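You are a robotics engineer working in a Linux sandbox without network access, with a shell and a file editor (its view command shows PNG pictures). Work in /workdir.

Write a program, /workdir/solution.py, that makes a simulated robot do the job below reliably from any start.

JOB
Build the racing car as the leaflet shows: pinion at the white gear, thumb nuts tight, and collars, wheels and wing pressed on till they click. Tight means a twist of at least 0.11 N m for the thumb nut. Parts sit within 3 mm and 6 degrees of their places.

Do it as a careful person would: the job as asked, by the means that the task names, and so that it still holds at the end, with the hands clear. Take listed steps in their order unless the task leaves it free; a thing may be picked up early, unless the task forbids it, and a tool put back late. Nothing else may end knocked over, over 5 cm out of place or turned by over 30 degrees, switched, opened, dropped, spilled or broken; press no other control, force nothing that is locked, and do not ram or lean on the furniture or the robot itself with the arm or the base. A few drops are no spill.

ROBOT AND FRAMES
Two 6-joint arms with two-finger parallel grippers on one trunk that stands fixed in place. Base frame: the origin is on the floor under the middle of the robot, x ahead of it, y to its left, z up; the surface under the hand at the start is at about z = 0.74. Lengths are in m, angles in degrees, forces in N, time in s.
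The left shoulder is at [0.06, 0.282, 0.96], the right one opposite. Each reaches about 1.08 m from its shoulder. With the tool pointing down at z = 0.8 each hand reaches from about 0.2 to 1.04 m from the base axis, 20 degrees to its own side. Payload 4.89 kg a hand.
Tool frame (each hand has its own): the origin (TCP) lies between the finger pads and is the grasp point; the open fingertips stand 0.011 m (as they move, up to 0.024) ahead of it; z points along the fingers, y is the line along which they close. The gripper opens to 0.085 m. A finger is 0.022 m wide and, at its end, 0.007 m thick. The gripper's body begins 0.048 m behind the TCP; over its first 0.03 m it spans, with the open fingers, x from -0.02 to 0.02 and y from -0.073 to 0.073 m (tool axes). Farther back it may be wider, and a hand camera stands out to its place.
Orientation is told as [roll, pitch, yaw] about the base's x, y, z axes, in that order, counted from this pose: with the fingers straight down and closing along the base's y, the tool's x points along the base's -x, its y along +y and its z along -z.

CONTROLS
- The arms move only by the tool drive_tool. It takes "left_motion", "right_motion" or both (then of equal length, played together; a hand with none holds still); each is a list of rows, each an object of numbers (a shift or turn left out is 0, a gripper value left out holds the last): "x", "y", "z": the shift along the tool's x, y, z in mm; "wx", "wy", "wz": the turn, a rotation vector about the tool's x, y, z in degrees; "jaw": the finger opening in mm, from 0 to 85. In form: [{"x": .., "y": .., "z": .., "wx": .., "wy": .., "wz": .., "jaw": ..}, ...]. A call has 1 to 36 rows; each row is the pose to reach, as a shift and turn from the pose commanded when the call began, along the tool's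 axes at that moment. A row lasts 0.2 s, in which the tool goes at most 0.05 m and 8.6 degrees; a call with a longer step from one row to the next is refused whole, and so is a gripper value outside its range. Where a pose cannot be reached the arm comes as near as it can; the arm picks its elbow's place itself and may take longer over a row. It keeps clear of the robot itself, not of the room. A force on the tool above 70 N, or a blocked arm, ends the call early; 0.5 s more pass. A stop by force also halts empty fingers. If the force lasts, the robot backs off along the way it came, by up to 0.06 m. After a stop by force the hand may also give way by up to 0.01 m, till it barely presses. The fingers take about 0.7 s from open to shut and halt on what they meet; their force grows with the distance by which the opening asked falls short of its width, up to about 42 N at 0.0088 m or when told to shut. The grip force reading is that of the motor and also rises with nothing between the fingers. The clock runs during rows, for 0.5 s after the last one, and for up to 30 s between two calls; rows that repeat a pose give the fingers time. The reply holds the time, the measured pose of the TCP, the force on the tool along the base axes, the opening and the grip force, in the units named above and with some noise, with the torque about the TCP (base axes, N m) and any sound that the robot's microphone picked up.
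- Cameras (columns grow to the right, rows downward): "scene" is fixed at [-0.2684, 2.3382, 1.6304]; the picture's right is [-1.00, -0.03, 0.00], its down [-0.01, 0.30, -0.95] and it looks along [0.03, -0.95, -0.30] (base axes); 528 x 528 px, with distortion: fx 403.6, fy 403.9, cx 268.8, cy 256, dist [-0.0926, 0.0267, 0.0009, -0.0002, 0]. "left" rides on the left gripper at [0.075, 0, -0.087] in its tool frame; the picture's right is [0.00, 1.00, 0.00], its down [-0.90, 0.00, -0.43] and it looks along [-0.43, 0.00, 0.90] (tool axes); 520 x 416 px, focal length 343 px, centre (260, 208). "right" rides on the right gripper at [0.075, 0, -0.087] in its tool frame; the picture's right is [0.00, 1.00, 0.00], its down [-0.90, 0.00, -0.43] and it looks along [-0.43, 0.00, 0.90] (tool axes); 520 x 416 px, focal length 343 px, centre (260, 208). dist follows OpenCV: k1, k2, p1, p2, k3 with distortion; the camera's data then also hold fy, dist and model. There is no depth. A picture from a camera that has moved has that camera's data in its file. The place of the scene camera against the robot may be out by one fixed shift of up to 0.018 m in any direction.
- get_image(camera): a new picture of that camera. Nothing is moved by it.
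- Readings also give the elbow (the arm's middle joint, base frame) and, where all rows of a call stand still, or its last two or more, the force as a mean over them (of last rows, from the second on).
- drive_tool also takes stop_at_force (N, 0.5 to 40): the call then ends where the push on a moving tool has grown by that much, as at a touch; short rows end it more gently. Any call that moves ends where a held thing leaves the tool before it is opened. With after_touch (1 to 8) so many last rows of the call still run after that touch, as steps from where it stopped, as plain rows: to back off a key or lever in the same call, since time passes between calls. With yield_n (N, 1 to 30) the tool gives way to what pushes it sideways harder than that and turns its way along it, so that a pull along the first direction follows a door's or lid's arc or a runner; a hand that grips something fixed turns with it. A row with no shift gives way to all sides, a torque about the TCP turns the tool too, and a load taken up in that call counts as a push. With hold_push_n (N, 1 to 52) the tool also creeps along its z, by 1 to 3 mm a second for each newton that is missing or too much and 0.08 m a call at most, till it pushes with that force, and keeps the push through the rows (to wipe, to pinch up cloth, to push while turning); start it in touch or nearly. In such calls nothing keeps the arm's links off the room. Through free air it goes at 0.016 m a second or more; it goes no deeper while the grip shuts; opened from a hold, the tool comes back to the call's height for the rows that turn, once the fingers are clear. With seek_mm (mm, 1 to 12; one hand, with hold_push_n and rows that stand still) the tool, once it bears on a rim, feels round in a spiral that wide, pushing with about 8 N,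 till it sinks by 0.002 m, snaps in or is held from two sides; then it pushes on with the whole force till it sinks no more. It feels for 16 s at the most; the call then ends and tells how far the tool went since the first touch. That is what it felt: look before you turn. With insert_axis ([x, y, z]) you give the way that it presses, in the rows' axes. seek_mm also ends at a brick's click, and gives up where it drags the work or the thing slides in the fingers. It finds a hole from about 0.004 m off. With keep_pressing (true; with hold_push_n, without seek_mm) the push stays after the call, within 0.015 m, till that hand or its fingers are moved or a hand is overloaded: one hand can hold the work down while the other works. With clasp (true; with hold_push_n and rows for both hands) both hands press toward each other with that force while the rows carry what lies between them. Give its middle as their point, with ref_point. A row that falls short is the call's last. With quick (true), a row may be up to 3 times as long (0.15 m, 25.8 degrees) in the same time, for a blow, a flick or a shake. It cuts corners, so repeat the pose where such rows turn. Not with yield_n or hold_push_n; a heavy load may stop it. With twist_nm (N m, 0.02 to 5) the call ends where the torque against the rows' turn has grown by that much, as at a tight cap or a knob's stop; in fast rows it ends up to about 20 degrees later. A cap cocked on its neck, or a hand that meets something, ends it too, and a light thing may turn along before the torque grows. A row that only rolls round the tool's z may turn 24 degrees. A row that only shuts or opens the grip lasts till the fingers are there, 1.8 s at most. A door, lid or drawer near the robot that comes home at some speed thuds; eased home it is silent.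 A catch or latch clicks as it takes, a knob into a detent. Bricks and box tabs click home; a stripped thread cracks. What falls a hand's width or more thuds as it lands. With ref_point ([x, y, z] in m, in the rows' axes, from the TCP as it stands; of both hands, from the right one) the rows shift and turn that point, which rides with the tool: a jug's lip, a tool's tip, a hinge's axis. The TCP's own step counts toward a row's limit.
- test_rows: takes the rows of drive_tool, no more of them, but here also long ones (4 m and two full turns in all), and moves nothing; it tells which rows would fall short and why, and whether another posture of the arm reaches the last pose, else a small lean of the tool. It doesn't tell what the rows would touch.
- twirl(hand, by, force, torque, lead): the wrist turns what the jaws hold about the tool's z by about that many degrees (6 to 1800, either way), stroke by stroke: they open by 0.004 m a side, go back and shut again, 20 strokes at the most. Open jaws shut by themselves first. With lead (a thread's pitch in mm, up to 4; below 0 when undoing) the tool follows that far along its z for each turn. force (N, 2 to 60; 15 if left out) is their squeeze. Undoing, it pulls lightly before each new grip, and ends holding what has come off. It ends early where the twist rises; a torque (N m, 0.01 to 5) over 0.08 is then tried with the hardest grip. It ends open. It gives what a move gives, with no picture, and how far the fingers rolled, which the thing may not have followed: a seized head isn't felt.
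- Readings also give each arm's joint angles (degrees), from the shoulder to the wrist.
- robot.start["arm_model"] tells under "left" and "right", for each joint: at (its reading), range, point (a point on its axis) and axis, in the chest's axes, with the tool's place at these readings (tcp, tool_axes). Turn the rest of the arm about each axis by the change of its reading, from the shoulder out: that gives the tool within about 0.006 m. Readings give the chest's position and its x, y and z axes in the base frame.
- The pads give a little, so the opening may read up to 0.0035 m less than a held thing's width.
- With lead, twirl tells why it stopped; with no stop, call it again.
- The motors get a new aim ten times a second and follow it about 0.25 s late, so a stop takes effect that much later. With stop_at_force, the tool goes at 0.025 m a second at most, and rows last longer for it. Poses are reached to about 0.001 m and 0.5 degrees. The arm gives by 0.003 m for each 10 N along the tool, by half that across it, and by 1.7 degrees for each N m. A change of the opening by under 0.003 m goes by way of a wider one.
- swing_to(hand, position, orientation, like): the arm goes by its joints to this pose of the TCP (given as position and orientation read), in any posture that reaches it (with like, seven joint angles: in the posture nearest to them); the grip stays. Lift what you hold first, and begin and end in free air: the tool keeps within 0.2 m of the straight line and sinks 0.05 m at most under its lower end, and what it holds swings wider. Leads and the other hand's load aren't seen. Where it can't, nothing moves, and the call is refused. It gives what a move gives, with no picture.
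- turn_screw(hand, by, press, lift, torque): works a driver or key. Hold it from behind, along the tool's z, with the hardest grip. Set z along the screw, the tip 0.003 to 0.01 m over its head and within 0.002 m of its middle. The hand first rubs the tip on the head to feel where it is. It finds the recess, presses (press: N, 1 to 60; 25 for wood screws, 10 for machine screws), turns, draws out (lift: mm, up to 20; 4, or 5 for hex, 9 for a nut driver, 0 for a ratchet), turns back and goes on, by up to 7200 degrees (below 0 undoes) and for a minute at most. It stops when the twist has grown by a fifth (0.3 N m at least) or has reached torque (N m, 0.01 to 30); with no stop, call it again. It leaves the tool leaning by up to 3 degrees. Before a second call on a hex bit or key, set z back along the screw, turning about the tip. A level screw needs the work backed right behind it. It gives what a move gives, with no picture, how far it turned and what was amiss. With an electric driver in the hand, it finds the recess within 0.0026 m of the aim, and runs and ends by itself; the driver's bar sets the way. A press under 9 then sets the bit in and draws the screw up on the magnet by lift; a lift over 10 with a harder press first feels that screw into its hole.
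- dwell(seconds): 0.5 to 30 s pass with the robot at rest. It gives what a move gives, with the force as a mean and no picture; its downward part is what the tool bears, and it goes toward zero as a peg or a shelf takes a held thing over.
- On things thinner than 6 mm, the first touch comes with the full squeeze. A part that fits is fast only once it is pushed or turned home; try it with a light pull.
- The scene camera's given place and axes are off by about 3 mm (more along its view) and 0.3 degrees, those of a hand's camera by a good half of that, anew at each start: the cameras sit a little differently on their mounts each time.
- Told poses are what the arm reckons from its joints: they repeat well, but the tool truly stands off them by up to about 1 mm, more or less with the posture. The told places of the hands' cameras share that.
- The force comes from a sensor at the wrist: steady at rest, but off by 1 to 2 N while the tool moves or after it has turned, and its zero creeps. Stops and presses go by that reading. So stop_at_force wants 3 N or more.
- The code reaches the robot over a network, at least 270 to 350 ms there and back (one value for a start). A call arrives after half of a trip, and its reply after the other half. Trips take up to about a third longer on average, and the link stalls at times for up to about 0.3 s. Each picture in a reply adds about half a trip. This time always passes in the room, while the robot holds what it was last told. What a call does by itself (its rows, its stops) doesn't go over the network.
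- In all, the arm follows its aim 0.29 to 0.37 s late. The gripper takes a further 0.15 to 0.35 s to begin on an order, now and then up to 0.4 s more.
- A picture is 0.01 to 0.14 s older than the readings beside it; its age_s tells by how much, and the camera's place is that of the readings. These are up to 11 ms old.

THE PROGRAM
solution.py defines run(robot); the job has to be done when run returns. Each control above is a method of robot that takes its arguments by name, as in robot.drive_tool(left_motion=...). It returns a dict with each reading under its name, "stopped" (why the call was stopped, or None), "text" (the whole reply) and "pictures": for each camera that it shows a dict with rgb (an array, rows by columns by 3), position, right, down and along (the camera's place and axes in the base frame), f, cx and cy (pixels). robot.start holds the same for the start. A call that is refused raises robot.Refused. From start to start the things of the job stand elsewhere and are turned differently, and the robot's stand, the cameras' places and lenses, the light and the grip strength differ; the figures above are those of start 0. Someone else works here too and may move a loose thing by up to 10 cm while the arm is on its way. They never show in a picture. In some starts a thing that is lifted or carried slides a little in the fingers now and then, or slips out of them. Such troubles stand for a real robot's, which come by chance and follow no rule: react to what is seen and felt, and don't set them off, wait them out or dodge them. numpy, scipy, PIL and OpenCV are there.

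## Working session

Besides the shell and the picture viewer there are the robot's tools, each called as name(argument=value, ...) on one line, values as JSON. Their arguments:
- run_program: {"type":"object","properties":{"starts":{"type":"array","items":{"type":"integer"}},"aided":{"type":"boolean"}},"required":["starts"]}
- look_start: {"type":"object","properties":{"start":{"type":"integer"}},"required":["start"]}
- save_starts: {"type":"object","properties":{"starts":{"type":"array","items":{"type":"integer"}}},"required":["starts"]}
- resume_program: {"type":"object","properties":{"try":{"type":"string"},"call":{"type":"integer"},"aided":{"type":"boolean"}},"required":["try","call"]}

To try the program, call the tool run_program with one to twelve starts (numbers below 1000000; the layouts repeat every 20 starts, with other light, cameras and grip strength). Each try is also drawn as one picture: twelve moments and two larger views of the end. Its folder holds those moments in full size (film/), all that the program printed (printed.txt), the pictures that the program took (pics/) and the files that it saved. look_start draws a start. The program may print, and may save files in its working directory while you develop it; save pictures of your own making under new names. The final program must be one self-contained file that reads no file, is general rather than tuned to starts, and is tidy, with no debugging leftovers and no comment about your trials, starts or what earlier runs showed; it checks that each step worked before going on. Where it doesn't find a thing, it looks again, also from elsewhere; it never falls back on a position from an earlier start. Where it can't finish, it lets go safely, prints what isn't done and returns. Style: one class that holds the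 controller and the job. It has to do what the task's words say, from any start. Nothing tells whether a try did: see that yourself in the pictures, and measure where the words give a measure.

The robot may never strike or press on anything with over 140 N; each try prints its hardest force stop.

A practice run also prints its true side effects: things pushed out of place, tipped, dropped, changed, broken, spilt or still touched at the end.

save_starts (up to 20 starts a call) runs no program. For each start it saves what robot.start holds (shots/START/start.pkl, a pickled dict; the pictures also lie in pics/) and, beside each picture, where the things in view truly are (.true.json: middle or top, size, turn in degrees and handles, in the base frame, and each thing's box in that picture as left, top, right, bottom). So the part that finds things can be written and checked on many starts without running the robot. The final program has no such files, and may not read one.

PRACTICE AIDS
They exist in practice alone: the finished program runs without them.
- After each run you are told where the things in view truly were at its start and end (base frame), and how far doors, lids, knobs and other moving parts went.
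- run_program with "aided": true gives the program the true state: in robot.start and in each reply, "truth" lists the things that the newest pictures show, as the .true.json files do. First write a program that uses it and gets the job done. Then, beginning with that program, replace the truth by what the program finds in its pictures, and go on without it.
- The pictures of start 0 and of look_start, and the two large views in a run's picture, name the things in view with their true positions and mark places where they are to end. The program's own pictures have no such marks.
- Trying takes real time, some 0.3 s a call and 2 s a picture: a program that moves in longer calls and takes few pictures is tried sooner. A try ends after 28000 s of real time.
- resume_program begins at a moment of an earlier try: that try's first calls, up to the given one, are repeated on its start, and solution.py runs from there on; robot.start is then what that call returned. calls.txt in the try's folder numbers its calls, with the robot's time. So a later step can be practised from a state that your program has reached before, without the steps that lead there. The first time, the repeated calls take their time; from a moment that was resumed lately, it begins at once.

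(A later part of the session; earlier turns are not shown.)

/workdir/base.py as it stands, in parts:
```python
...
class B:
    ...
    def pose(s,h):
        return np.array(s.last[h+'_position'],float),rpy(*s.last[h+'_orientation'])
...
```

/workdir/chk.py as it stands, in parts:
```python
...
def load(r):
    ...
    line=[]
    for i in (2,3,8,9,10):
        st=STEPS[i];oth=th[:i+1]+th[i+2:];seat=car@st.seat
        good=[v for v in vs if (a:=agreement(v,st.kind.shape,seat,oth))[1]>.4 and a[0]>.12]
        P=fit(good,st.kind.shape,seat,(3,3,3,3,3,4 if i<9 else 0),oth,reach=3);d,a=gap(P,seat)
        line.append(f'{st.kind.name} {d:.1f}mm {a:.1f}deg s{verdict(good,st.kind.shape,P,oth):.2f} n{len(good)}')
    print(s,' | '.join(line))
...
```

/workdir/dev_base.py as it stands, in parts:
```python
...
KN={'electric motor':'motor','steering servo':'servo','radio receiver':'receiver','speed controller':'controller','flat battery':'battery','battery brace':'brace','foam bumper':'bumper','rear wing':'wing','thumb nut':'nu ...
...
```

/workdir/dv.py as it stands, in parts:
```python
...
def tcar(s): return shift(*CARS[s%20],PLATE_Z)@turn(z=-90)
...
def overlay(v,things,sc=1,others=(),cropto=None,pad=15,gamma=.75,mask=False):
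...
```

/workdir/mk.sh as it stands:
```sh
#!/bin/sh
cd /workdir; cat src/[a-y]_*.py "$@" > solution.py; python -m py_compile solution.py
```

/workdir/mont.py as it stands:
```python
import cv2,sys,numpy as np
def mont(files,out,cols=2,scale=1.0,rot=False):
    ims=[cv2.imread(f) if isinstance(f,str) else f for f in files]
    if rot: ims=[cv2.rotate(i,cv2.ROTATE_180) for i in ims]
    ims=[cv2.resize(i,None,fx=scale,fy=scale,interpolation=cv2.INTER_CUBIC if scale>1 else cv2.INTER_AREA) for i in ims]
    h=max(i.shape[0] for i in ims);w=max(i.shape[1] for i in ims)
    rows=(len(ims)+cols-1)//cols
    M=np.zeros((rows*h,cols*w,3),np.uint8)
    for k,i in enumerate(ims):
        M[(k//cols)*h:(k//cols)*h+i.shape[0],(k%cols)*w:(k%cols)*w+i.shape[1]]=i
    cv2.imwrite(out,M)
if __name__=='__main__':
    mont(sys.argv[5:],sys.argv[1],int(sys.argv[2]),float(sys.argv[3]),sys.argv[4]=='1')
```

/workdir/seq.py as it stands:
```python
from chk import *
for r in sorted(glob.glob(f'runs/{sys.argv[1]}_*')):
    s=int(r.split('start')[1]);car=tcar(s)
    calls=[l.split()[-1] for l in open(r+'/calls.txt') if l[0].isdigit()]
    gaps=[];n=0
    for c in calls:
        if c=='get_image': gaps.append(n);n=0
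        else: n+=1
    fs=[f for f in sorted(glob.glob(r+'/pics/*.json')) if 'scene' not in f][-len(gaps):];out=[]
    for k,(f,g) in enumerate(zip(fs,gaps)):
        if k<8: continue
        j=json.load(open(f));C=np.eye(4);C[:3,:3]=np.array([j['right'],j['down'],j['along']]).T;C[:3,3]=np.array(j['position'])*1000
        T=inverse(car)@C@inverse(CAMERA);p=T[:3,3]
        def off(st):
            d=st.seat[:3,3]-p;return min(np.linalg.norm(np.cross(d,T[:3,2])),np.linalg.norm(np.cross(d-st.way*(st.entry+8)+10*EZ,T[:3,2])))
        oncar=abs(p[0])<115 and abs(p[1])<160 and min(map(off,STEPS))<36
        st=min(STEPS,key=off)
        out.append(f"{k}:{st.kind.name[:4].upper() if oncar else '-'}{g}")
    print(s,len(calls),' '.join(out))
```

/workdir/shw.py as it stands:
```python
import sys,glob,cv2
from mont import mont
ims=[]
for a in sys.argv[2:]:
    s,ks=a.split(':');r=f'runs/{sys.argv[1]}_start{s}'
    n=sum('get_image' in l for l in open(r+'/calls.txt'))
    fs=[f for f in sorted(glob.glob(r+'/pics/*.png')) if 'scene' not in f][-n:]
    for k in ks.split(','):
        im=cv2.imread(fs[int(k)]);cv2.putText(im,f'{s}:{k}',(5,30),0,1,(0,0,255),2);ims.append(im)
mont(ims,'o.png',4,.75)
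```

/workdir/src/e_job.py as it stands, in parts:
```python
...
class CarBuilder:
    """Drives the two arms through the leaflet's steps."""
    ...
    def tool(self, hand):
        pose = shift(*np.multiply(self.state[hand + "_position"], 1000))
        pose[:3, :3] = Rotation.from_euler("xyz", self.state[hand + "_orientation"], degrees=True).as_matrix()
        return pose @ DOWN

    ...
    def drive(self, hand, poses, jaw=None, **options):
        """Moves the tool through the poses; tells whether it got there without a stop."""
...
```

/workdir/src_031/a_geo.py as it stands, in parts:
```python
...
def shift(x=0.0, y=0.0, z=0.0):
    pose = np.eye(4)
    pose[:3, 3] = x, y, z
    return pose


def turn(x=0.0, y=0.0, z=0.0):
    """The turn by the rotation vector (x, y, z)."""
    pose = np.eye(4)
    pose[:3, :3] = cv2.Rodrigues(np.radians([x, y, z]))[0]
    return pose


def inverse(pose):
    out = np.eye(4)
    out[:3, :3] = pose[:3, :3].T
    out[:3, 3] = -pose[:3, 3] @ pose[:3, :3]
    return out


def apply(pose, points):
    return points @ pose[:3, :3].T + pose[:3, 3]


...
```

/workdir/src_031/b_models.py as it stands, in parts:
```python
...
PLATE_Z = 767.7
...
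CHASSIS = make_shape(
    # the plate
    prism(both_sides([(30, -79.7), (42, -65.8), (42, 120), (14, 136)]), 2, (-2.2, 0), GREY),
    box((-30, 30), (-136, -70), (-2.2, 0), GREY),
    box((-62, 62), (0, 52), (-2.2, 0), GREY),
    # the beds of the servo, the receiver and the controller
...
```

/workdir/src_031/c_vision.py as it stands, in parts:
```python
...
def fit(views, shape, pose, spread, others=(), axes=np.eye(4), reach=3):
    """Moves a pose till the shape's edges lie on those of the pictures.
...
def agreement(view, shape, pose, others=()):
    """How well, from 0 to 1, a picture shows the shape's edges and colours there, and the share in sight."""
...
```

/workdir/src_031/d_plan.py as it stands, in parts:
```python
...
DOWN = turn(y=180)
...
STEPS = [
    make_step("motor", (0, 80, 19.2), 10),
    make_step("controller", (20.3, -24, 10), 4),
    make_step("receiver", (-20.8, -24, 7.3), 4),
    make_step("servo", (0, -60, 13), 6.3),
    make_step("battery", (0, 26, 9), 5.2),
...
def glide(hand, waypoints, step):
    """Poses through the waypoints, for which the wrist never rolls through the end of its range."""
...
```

```bash
cd /workdir; sed -i 's/for i in (2,3,8,9,10):/for i in (2,3,8,9,10)+((11,12) if s in (6731,8975) else ()):/; s/ s{verdict(good,st.kind.shape,P,oth):.2f} n/ n/; s/(3,3,3,3,3,4 if i<9 else 0)/(3,3,3,3,3*(i<11),4*(i not in (9,10)))/' chk.py; python chk.py 031; python seq.py 031 | sed -E 's/ [0-9]+:[-A-Z]+[12] [0-9]+:([A-Z]+)6 [0-9]+:[A-Z]+[0-9]+/ \L\1/g'
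```

```text
10119 receiver 1.4mm 1.6deg n3 | servo 1.8mm 1.2deg n2 | bumper 0.6mm 1.2deg n5 | collar 0.2mm 1.1deg n6 | collar 0.6mm 0.6deg n2
1220 receiver 1.8mm 0.9deg n3 | servo 1.1mm 1.3deg n3 | bumper 0.8mm 1.1deg n6 | collar 0.7mm 0.6deg n4 | collar 0.5mm 1.3deg n3
2342 receiver 0.5mm 0.9deg n3 | servo 2.0mm 1.3deg n2 | bumper 0.4mm 1.1deg n6 | collar 0.3mm 0.2deg n6 | collar 0.4mm 0.3deg n2
3464 receiver 0.9mm 0.4deg n4 | servo 0.4mm 3.0deg n4 | bumper 0.9mm 1.0deg n5 | collar 1.8mm 1.1deg n5 | collar 1.4mm 0.4deg n2
4586 receiver 0.4mm 1.4deg n6 | servo 0.7mm 1.0deg n5 | bumper 0.6mm 0.9deg n6 | collar 0.6mm 1.2deg n4 | collar 1.0mm 0.4deg n3
5608 receiver 1.8mm 1.0deg n4 | servo 1.2mm 1.7deg n3 | bumper 0.4mm 0.9deg n7 | collar 0.6mm 1.4deg n3 | collar 1.1mm 1.8deg n4
6731 receiver 1.1mm 1.3deg n2 | servo 1.4mm 1.3deg n1 | bumper 0.9mm 0.3deg n1 | collar 0.4mm 1.2deg n1 | collar 0.7mm 0.5deg n2 | narrow 1.5mm 1.4deg n1 | narrow 1.0mm 0.7deg n1
7853 receiver 0.4mm 1.0deg n3 | servo 0.9mm 2.1deg n4 | bumper 0.7mm 1.1deg n6 | collar 1.0mm 0.9deg n4 | collar 0.7mm 0.2deg n2
8975 receiver 1.8mm 1.3deg n3 | servo 1.1mm 1.5deg n2 | bumper 0.5mm 0.4deg n5 | collar 0.3mm 0.7deg n4 | collar 0.2mm 1.2deg n3 | narrow 1.1mm 0.7deg n1 | narrow 1.9mm 0.6deg n1
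9097 receiver 1.4mm 0.4deg n4 | servo 0.1mm 0.8deg n5 | bumper 0.7mm 0.8deg n5 | collar 0.4mm 0.5deg n6 | collar 3.0mm 0.6deg n4
10119 409 8:-2 9:-10 10:-1 11:NARR1 12:-1 moto cont rece serv nut brac nut 34:-1 35:-10 36:-2 37:-2 38:-1 nut 42:-10 43:-13 44:-12 45:NUT6 46:NUT12 bump 50:BUMP5 51:BUMP5 coll coll narr narr wide wide wing
1220 326 moto cont rece 17:-1 18:SERV6 19:-7 20:SERV6 21:SERV6 nut brac nut nut bump coll coll narr narr wide wide wing
2342 311 moto cont rece serv nut brac nut nut bump coll coll narr narr wide wide wing
3464 349 moto 11:-1 12:-1 13:-1 14:-1 15:-1 cont rece serv nut batt nut 34:-1 35:-12 36:NUT6 37:NUT14 bump 41:BUMP5 42:BUMP7 coll coll 49:-1 narr narr wide wide wing
4586 390 moto 11:-2 12:NARR1 13:NARR2 14:NARR12 15:-13 16:CONT6 17:CONT6 18:-1 19:-10 20:-1 21:-1 22:-1 rece serv nut brac 35:-1 36:-12 37:NUT6 38:NUT12 nut 42:-2 43:-10 44:-1 45:-1 46:-1 bump coll coll narr narr wide wide wing
5608 359 8:-2 9:-1 10:-1 11:-1 12:-1 moto 16:-2 17:-12 18:CONT6 19:CONT6 rece serv nut batt nut nut bump 41:BUMP4 42:BUMP4 43:BUMP7 coll coll narr narr 56:WIDE1 wide wide wing
6731 378 moto cont rece serv nut brac nut nut bump coll coll narr narr wide wide wing 56:WING9 57:WING10 58:-15 59:WING6 60:WING6
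7853 312 moto cont rece serv nut batt nut nut bump coll coll narr narr wide wide wing
8975 331 moto cont rece serv nut brac nut nut 32:NARR2 33:-12 34:BUMP6 35:BUMP6 coll coll narr 45:-2 narr wide wide wing
9097 310 moto cont rece serv nut brac nut nut bump coll coll narr narr wide 50:-1 wide wing
```

View /workdir/o.png

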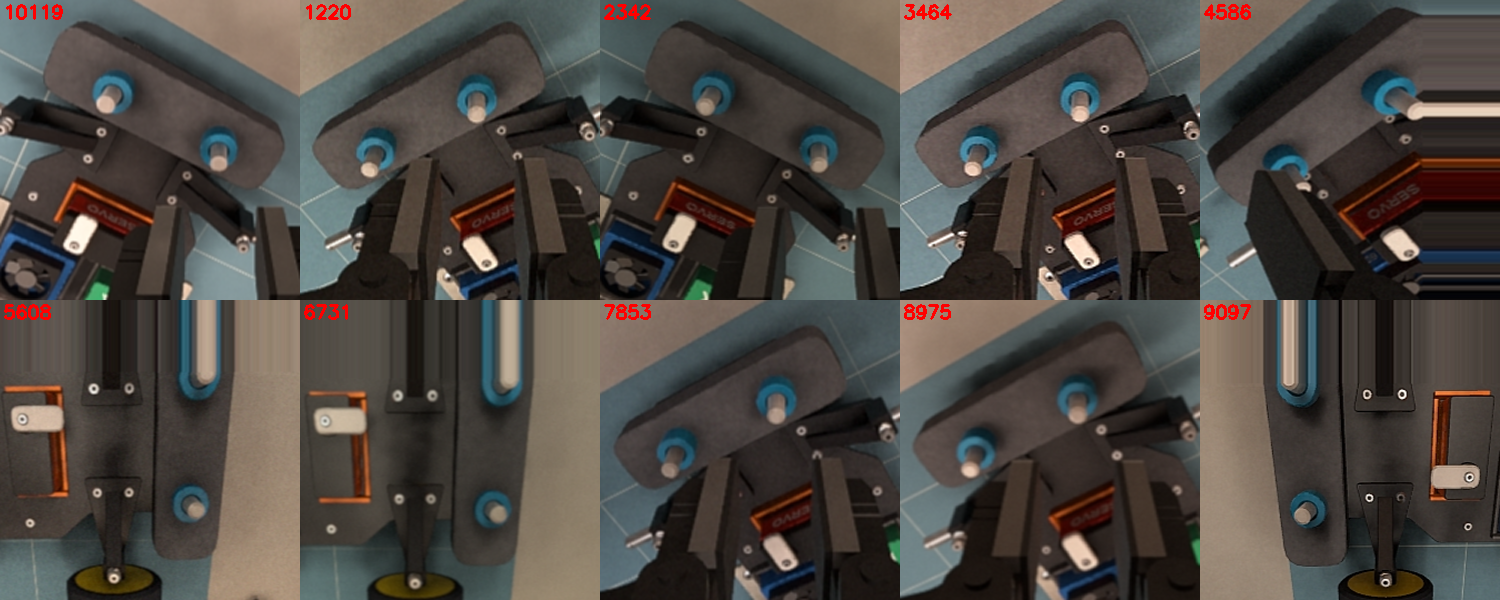

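```bash
cd /workdir; sed -i "s/mont(ims,'o.png',4,.75)/mont(ims,'o.png',5,.6)/" shw.py; python shw.py 031 10119:8,9,34,35,39,40,41,42,43,44 4586:18,19,42,43 1220:18 3464:11 5608:8 6731:57,58,60; cp o.png o1.png; python seq.py 031 | grep -E '^(10119|6731)' | sed -E 's/^(10119).* (3[34]:.* 52:).*/\1 \2/; s/^(6731).* (53:.*)/\1 \2/'
python - <<'EOF'
from chk import *
r='runs/031_start9097';car=tcar(9097);allv=load(r)[-56:]
th=[(CHASSIS,car)]+[(st.kind.shape,car@st.seat) for st in STEPS];ims=[]
i=10;st=STEPS[i];oth=th[:i+1]+th[i+2:];seat=car@st.seat;good=[]
for k in range(40,56):
    v=allv[k]
    c=fit([v],CHASSIS,car,(1,1,1,.1,.1,.1),th[1:]);v.pose=car@inverse(c)@v.pose
    a=agreement(v,st.kind.shape,seat,oth)
    if a[1]>.3:
        P=fit([v],st.kind.shape,seat,(.5,.5,3,1,1,0),oth,reach=4);print(k,np.round(a,2),(inverse(seat)@P)[:3,3],apply(inverse(car),v.pose[:3,3]).round());good.append(v)
        ims.append(overlay(v,[(st.kind.shape,seat)],4,oth,(st.kind.shape,seat),25))
P=fit(good,st.kind.shape,seat,(1,1,3,3,3,0),oth,reach=3);print('all',(inverse(seat)@P)[:3,3])
mont(ims,'o.png',5,.8)
EOF
```

```text
10119 34:-1 35:-10 36:-2 37:-2 38:-1 39:-1 40:NUT6 41:NUT4 42:-10 43:-13 44:-12 45:NUT6 46:NUT12 47:-1 48:BUMP6 49:BUMP6 50:BUMP5 51:BUMP5 52:
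6731 53:-1 54:WING6 55:WING9 56:WING9 57:WING10 58:-15 59:WING6 60:WING6
42 [0.69 0.49] [ 0.13 -0.07  0.6 ] [ -6. -91. 181.]
44 [0.24 0.79] [-0.05 -0.11  0.13] [-18. -91. 127.]
45 [0.22 0.82] [ 0.85 -0.62 -0.84] [  5. -89. 182.]
all [-0.07 -1.17 -4.27]
```

View /workdir/o1.png

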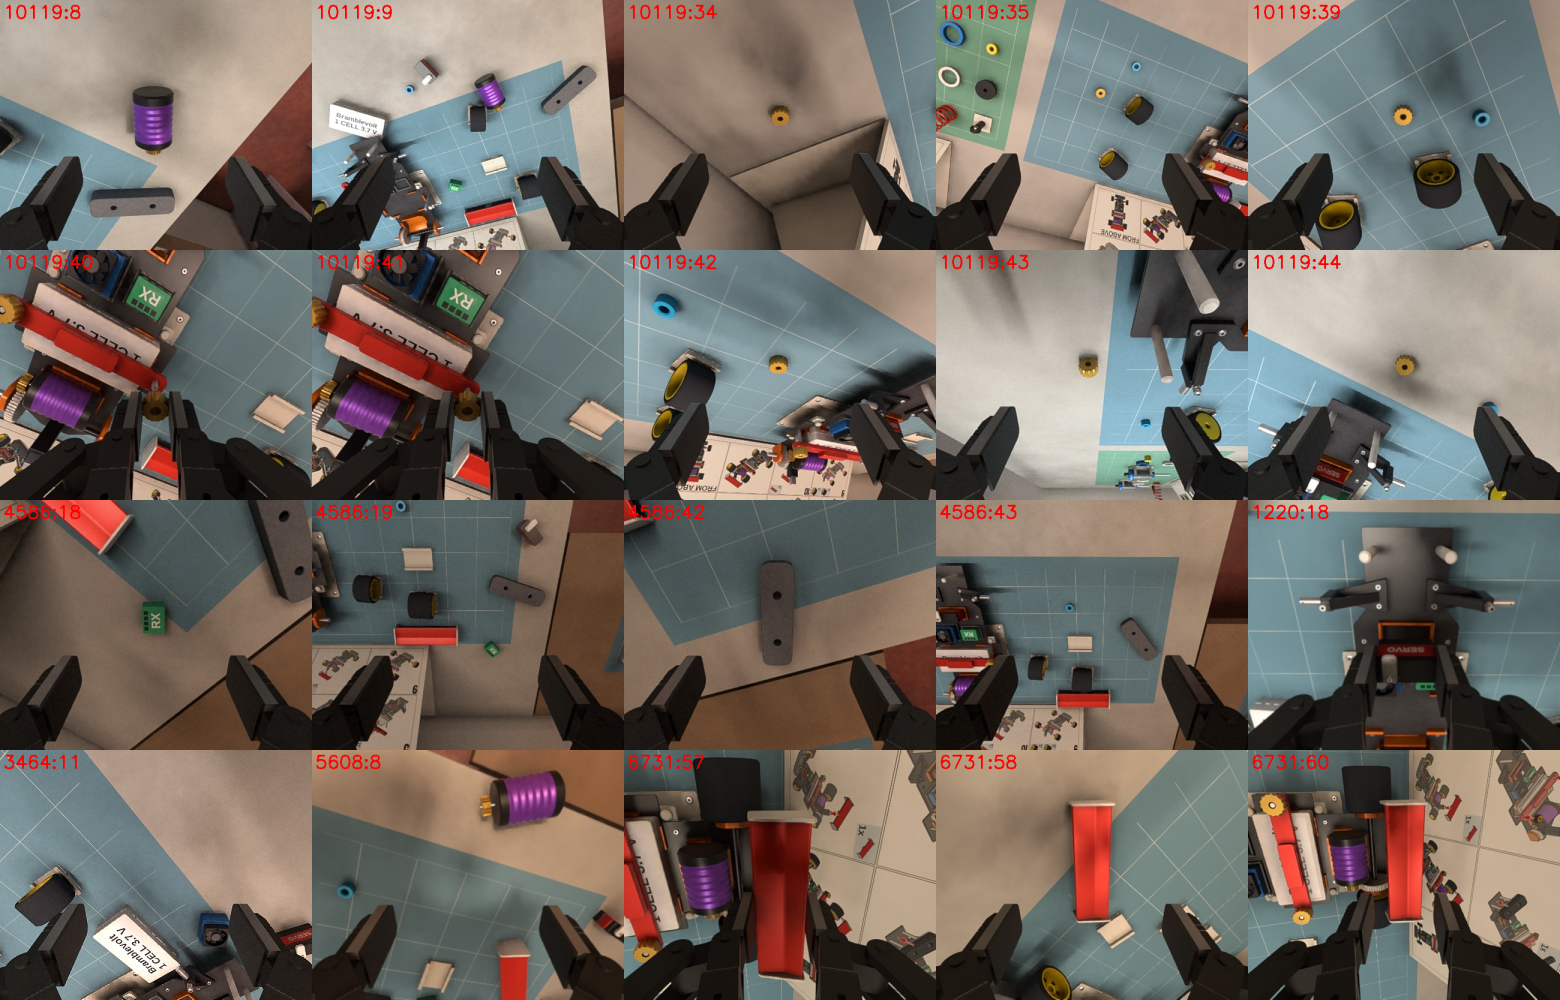

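View /workdir/o.png

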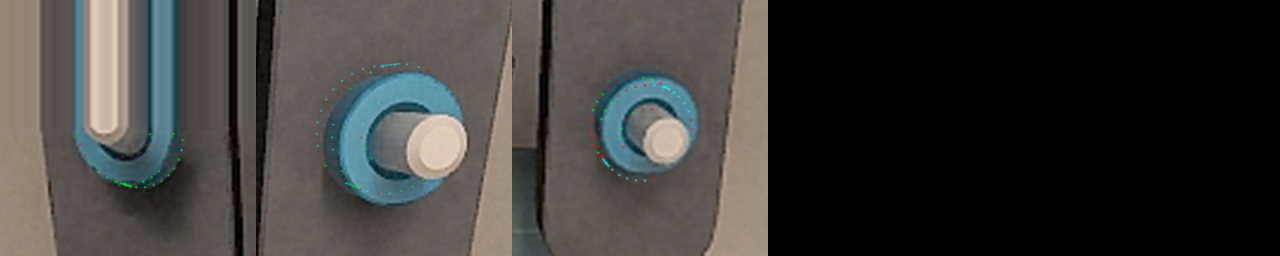

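```bash
cd /workdir; cat > dev_end.py <<'EOF'

def run(robot):
    b=CarBuilder(robot);car=shift(626,60,PLATE_Z)@turn(z=-90);seen={}
    for x in (480,560,660):
        b.drive('left',glide('left',[b.tool('left'),shift(x,60,930)@DOWN],30))
        for t in robot.get_image(camera='left')['truth']:
            k=KN.get(t['name'])
            if k:
                mid=np.array({'motor':(5.7,0,0),'servo':(0,-3,2.3),'brace':(0,0,3)}.get(k,(0,0,0.)))
                p=apply(inverse(car),np.array(t['centre'])*1000)
                i=min((i for i,s in enumerate(STEPS) if s.kind.name==k),key=lambda i:np.linalg.norm(p-STEPS[i].seat[:3,3]))
                seen[i]=f"{k} {p-apply(STEPS[i].seat,mid)} tilt {t['tilt']}"
    print('; '.join(seen[i] for i in sorted(seen)))
EOF
./mk.sh dev_base.py dev_end.py
```

```text
(no output)
```

resume_program(try="031_start9097", call=310, aided=true)

```text
start 9097: the program ran to its end; ended at 1108 s after 6 calls; force stops 0; side effects: none; picture: runs/032_start9097/film.png
truly, at the start (base frame, m): electric motor middle [0.536, 0.189, 0.758], turned -56.0 degrees; steering servo middle [0.707, 0.443, 0.755], turned 2.0 degrees; radio receiver middle [0.556, 0.384, 0.747], turned -125.0 degrees; speed controller middle [0.373, 0.015, 0.75], turned -111.0 degrees; flat battery middle [0.69, -0.067, 0.749], turned -17.0 degrees; battery brace middle [0.616, -0.21, 0.746], turned 11.0 degrees; foam bumper middle [0.782, 0.384, 0.748], turned -19.0 degrees; rear wing middle [0.755, 0.228, 0.753], turned -84.0 degrees; thumb nut middle [0.606, -0.286, 0.745], turned 23.0 degrees; post collar middle [0.468, 0.243, 0.744], turned -91.0 degrees; narrow foam wheel middle [0.569, 0.29, 0.765], turned -173.0 degrees; wide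 foam wheel middle [0.654, 0.18, 0.765], turned 175.0 degrees; thumb nut middle [0.776, -0.197, 0.745], turned 28.0 degrees; post collar middle [0.624, -0.339, 0.744], turned 107.0 degrees; narrow foam wheel middle [0.579, -0.137, 0.765], turned 1.0 degrees; wide foam wheel middle [0.694, -0.145, 0.765], turned 3.0 degrees
truly, at the end (base frame, m): electric motor middle [0.705, 0.055, 0.787], turned -90.0 degrees; steering servo middle [0.563, 0.06, 0.783], turned -90.0 degrees; radio receiver middle [0.601, 0.081, 0.775], turned -90.0 degrees; speed controller middle [0.601, 0.04, 0.778], turned -90.0 degrees; flat battery middle [0.651, 0.06, 0.777], turned -90.0 degrees; battery brace middle [0.652, 0.059, 0.792], turned 90.0 degrees; foam bumper middle [0.503, 0.059, 0.775], turned -90.0 degrees; rear wing middle [0.754, 0.059, 0.823], turned -90.0 degrees; thumb nut middle [0.652, 0.114, 0.797], turned -38.0 degrees; narrow foam wheel middle [0.535, 0.129, 0.783], turned 180.0 degrees; wide foam wheel middle [0.73, 0.124, 0.783], turned 180.0 degrees; thumb nut middle [0.651, 0.004, 0.797], turned -48.0 degrees; narrow foam wheel middle [0.534, -0.01, 0.783], turned 0.0 degrees; wide foam wheel middle [0.73, -0.005, 0.783], turned 0.0 degrees; racing car chassis middle [0.625, 0.06, 0.792], turned -90.0 degrees; chock middle [0.655, 0.18, 0.744], turned -95.0 degrees
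motor [-0.7 -1.   0.1] tilt 0; controller [-0.3 -1.   0.3] tilt 0; receiver [-0.2 -1.  -0. ] tilt 0; servo [ 0.  0. -0.] tilt 0; battery [ 0.  -1.   0.3] tilt 0; brace [1.  0.  0.8] tilt 0; nut [ 1.  -1.   1.3] tilt 0; nut [1.  0.  1.3] tilt 0; bumper [ 1.  -1.  -0.1] tilt 0; collar [-0.  -1.   0.3] tilt 0; collar [-0.   0.   0.3] tilt 0; narrow [ 0.5 -1.   0.3] tilt 90; narrow [0.5 0.  0.3] tilt 90; wide [ 0.  -1.   0.3] tilt 90; wide [ 1.  -1.   0.3] tilt 90; wing [ 1.  -1.1  0.7] tilt 0
```

```bash
cd /workdir; ./mk.sh; cmp solution.py runs/031_start9097/solution.py && cmp solution.py final_031.py && echo "solution.py is the file of the last ten tries"; tail -4 solution.py
```

```text
solution.py is the file of the last ten tries


def run(robot):
    CarBuilder(robot).build()
```

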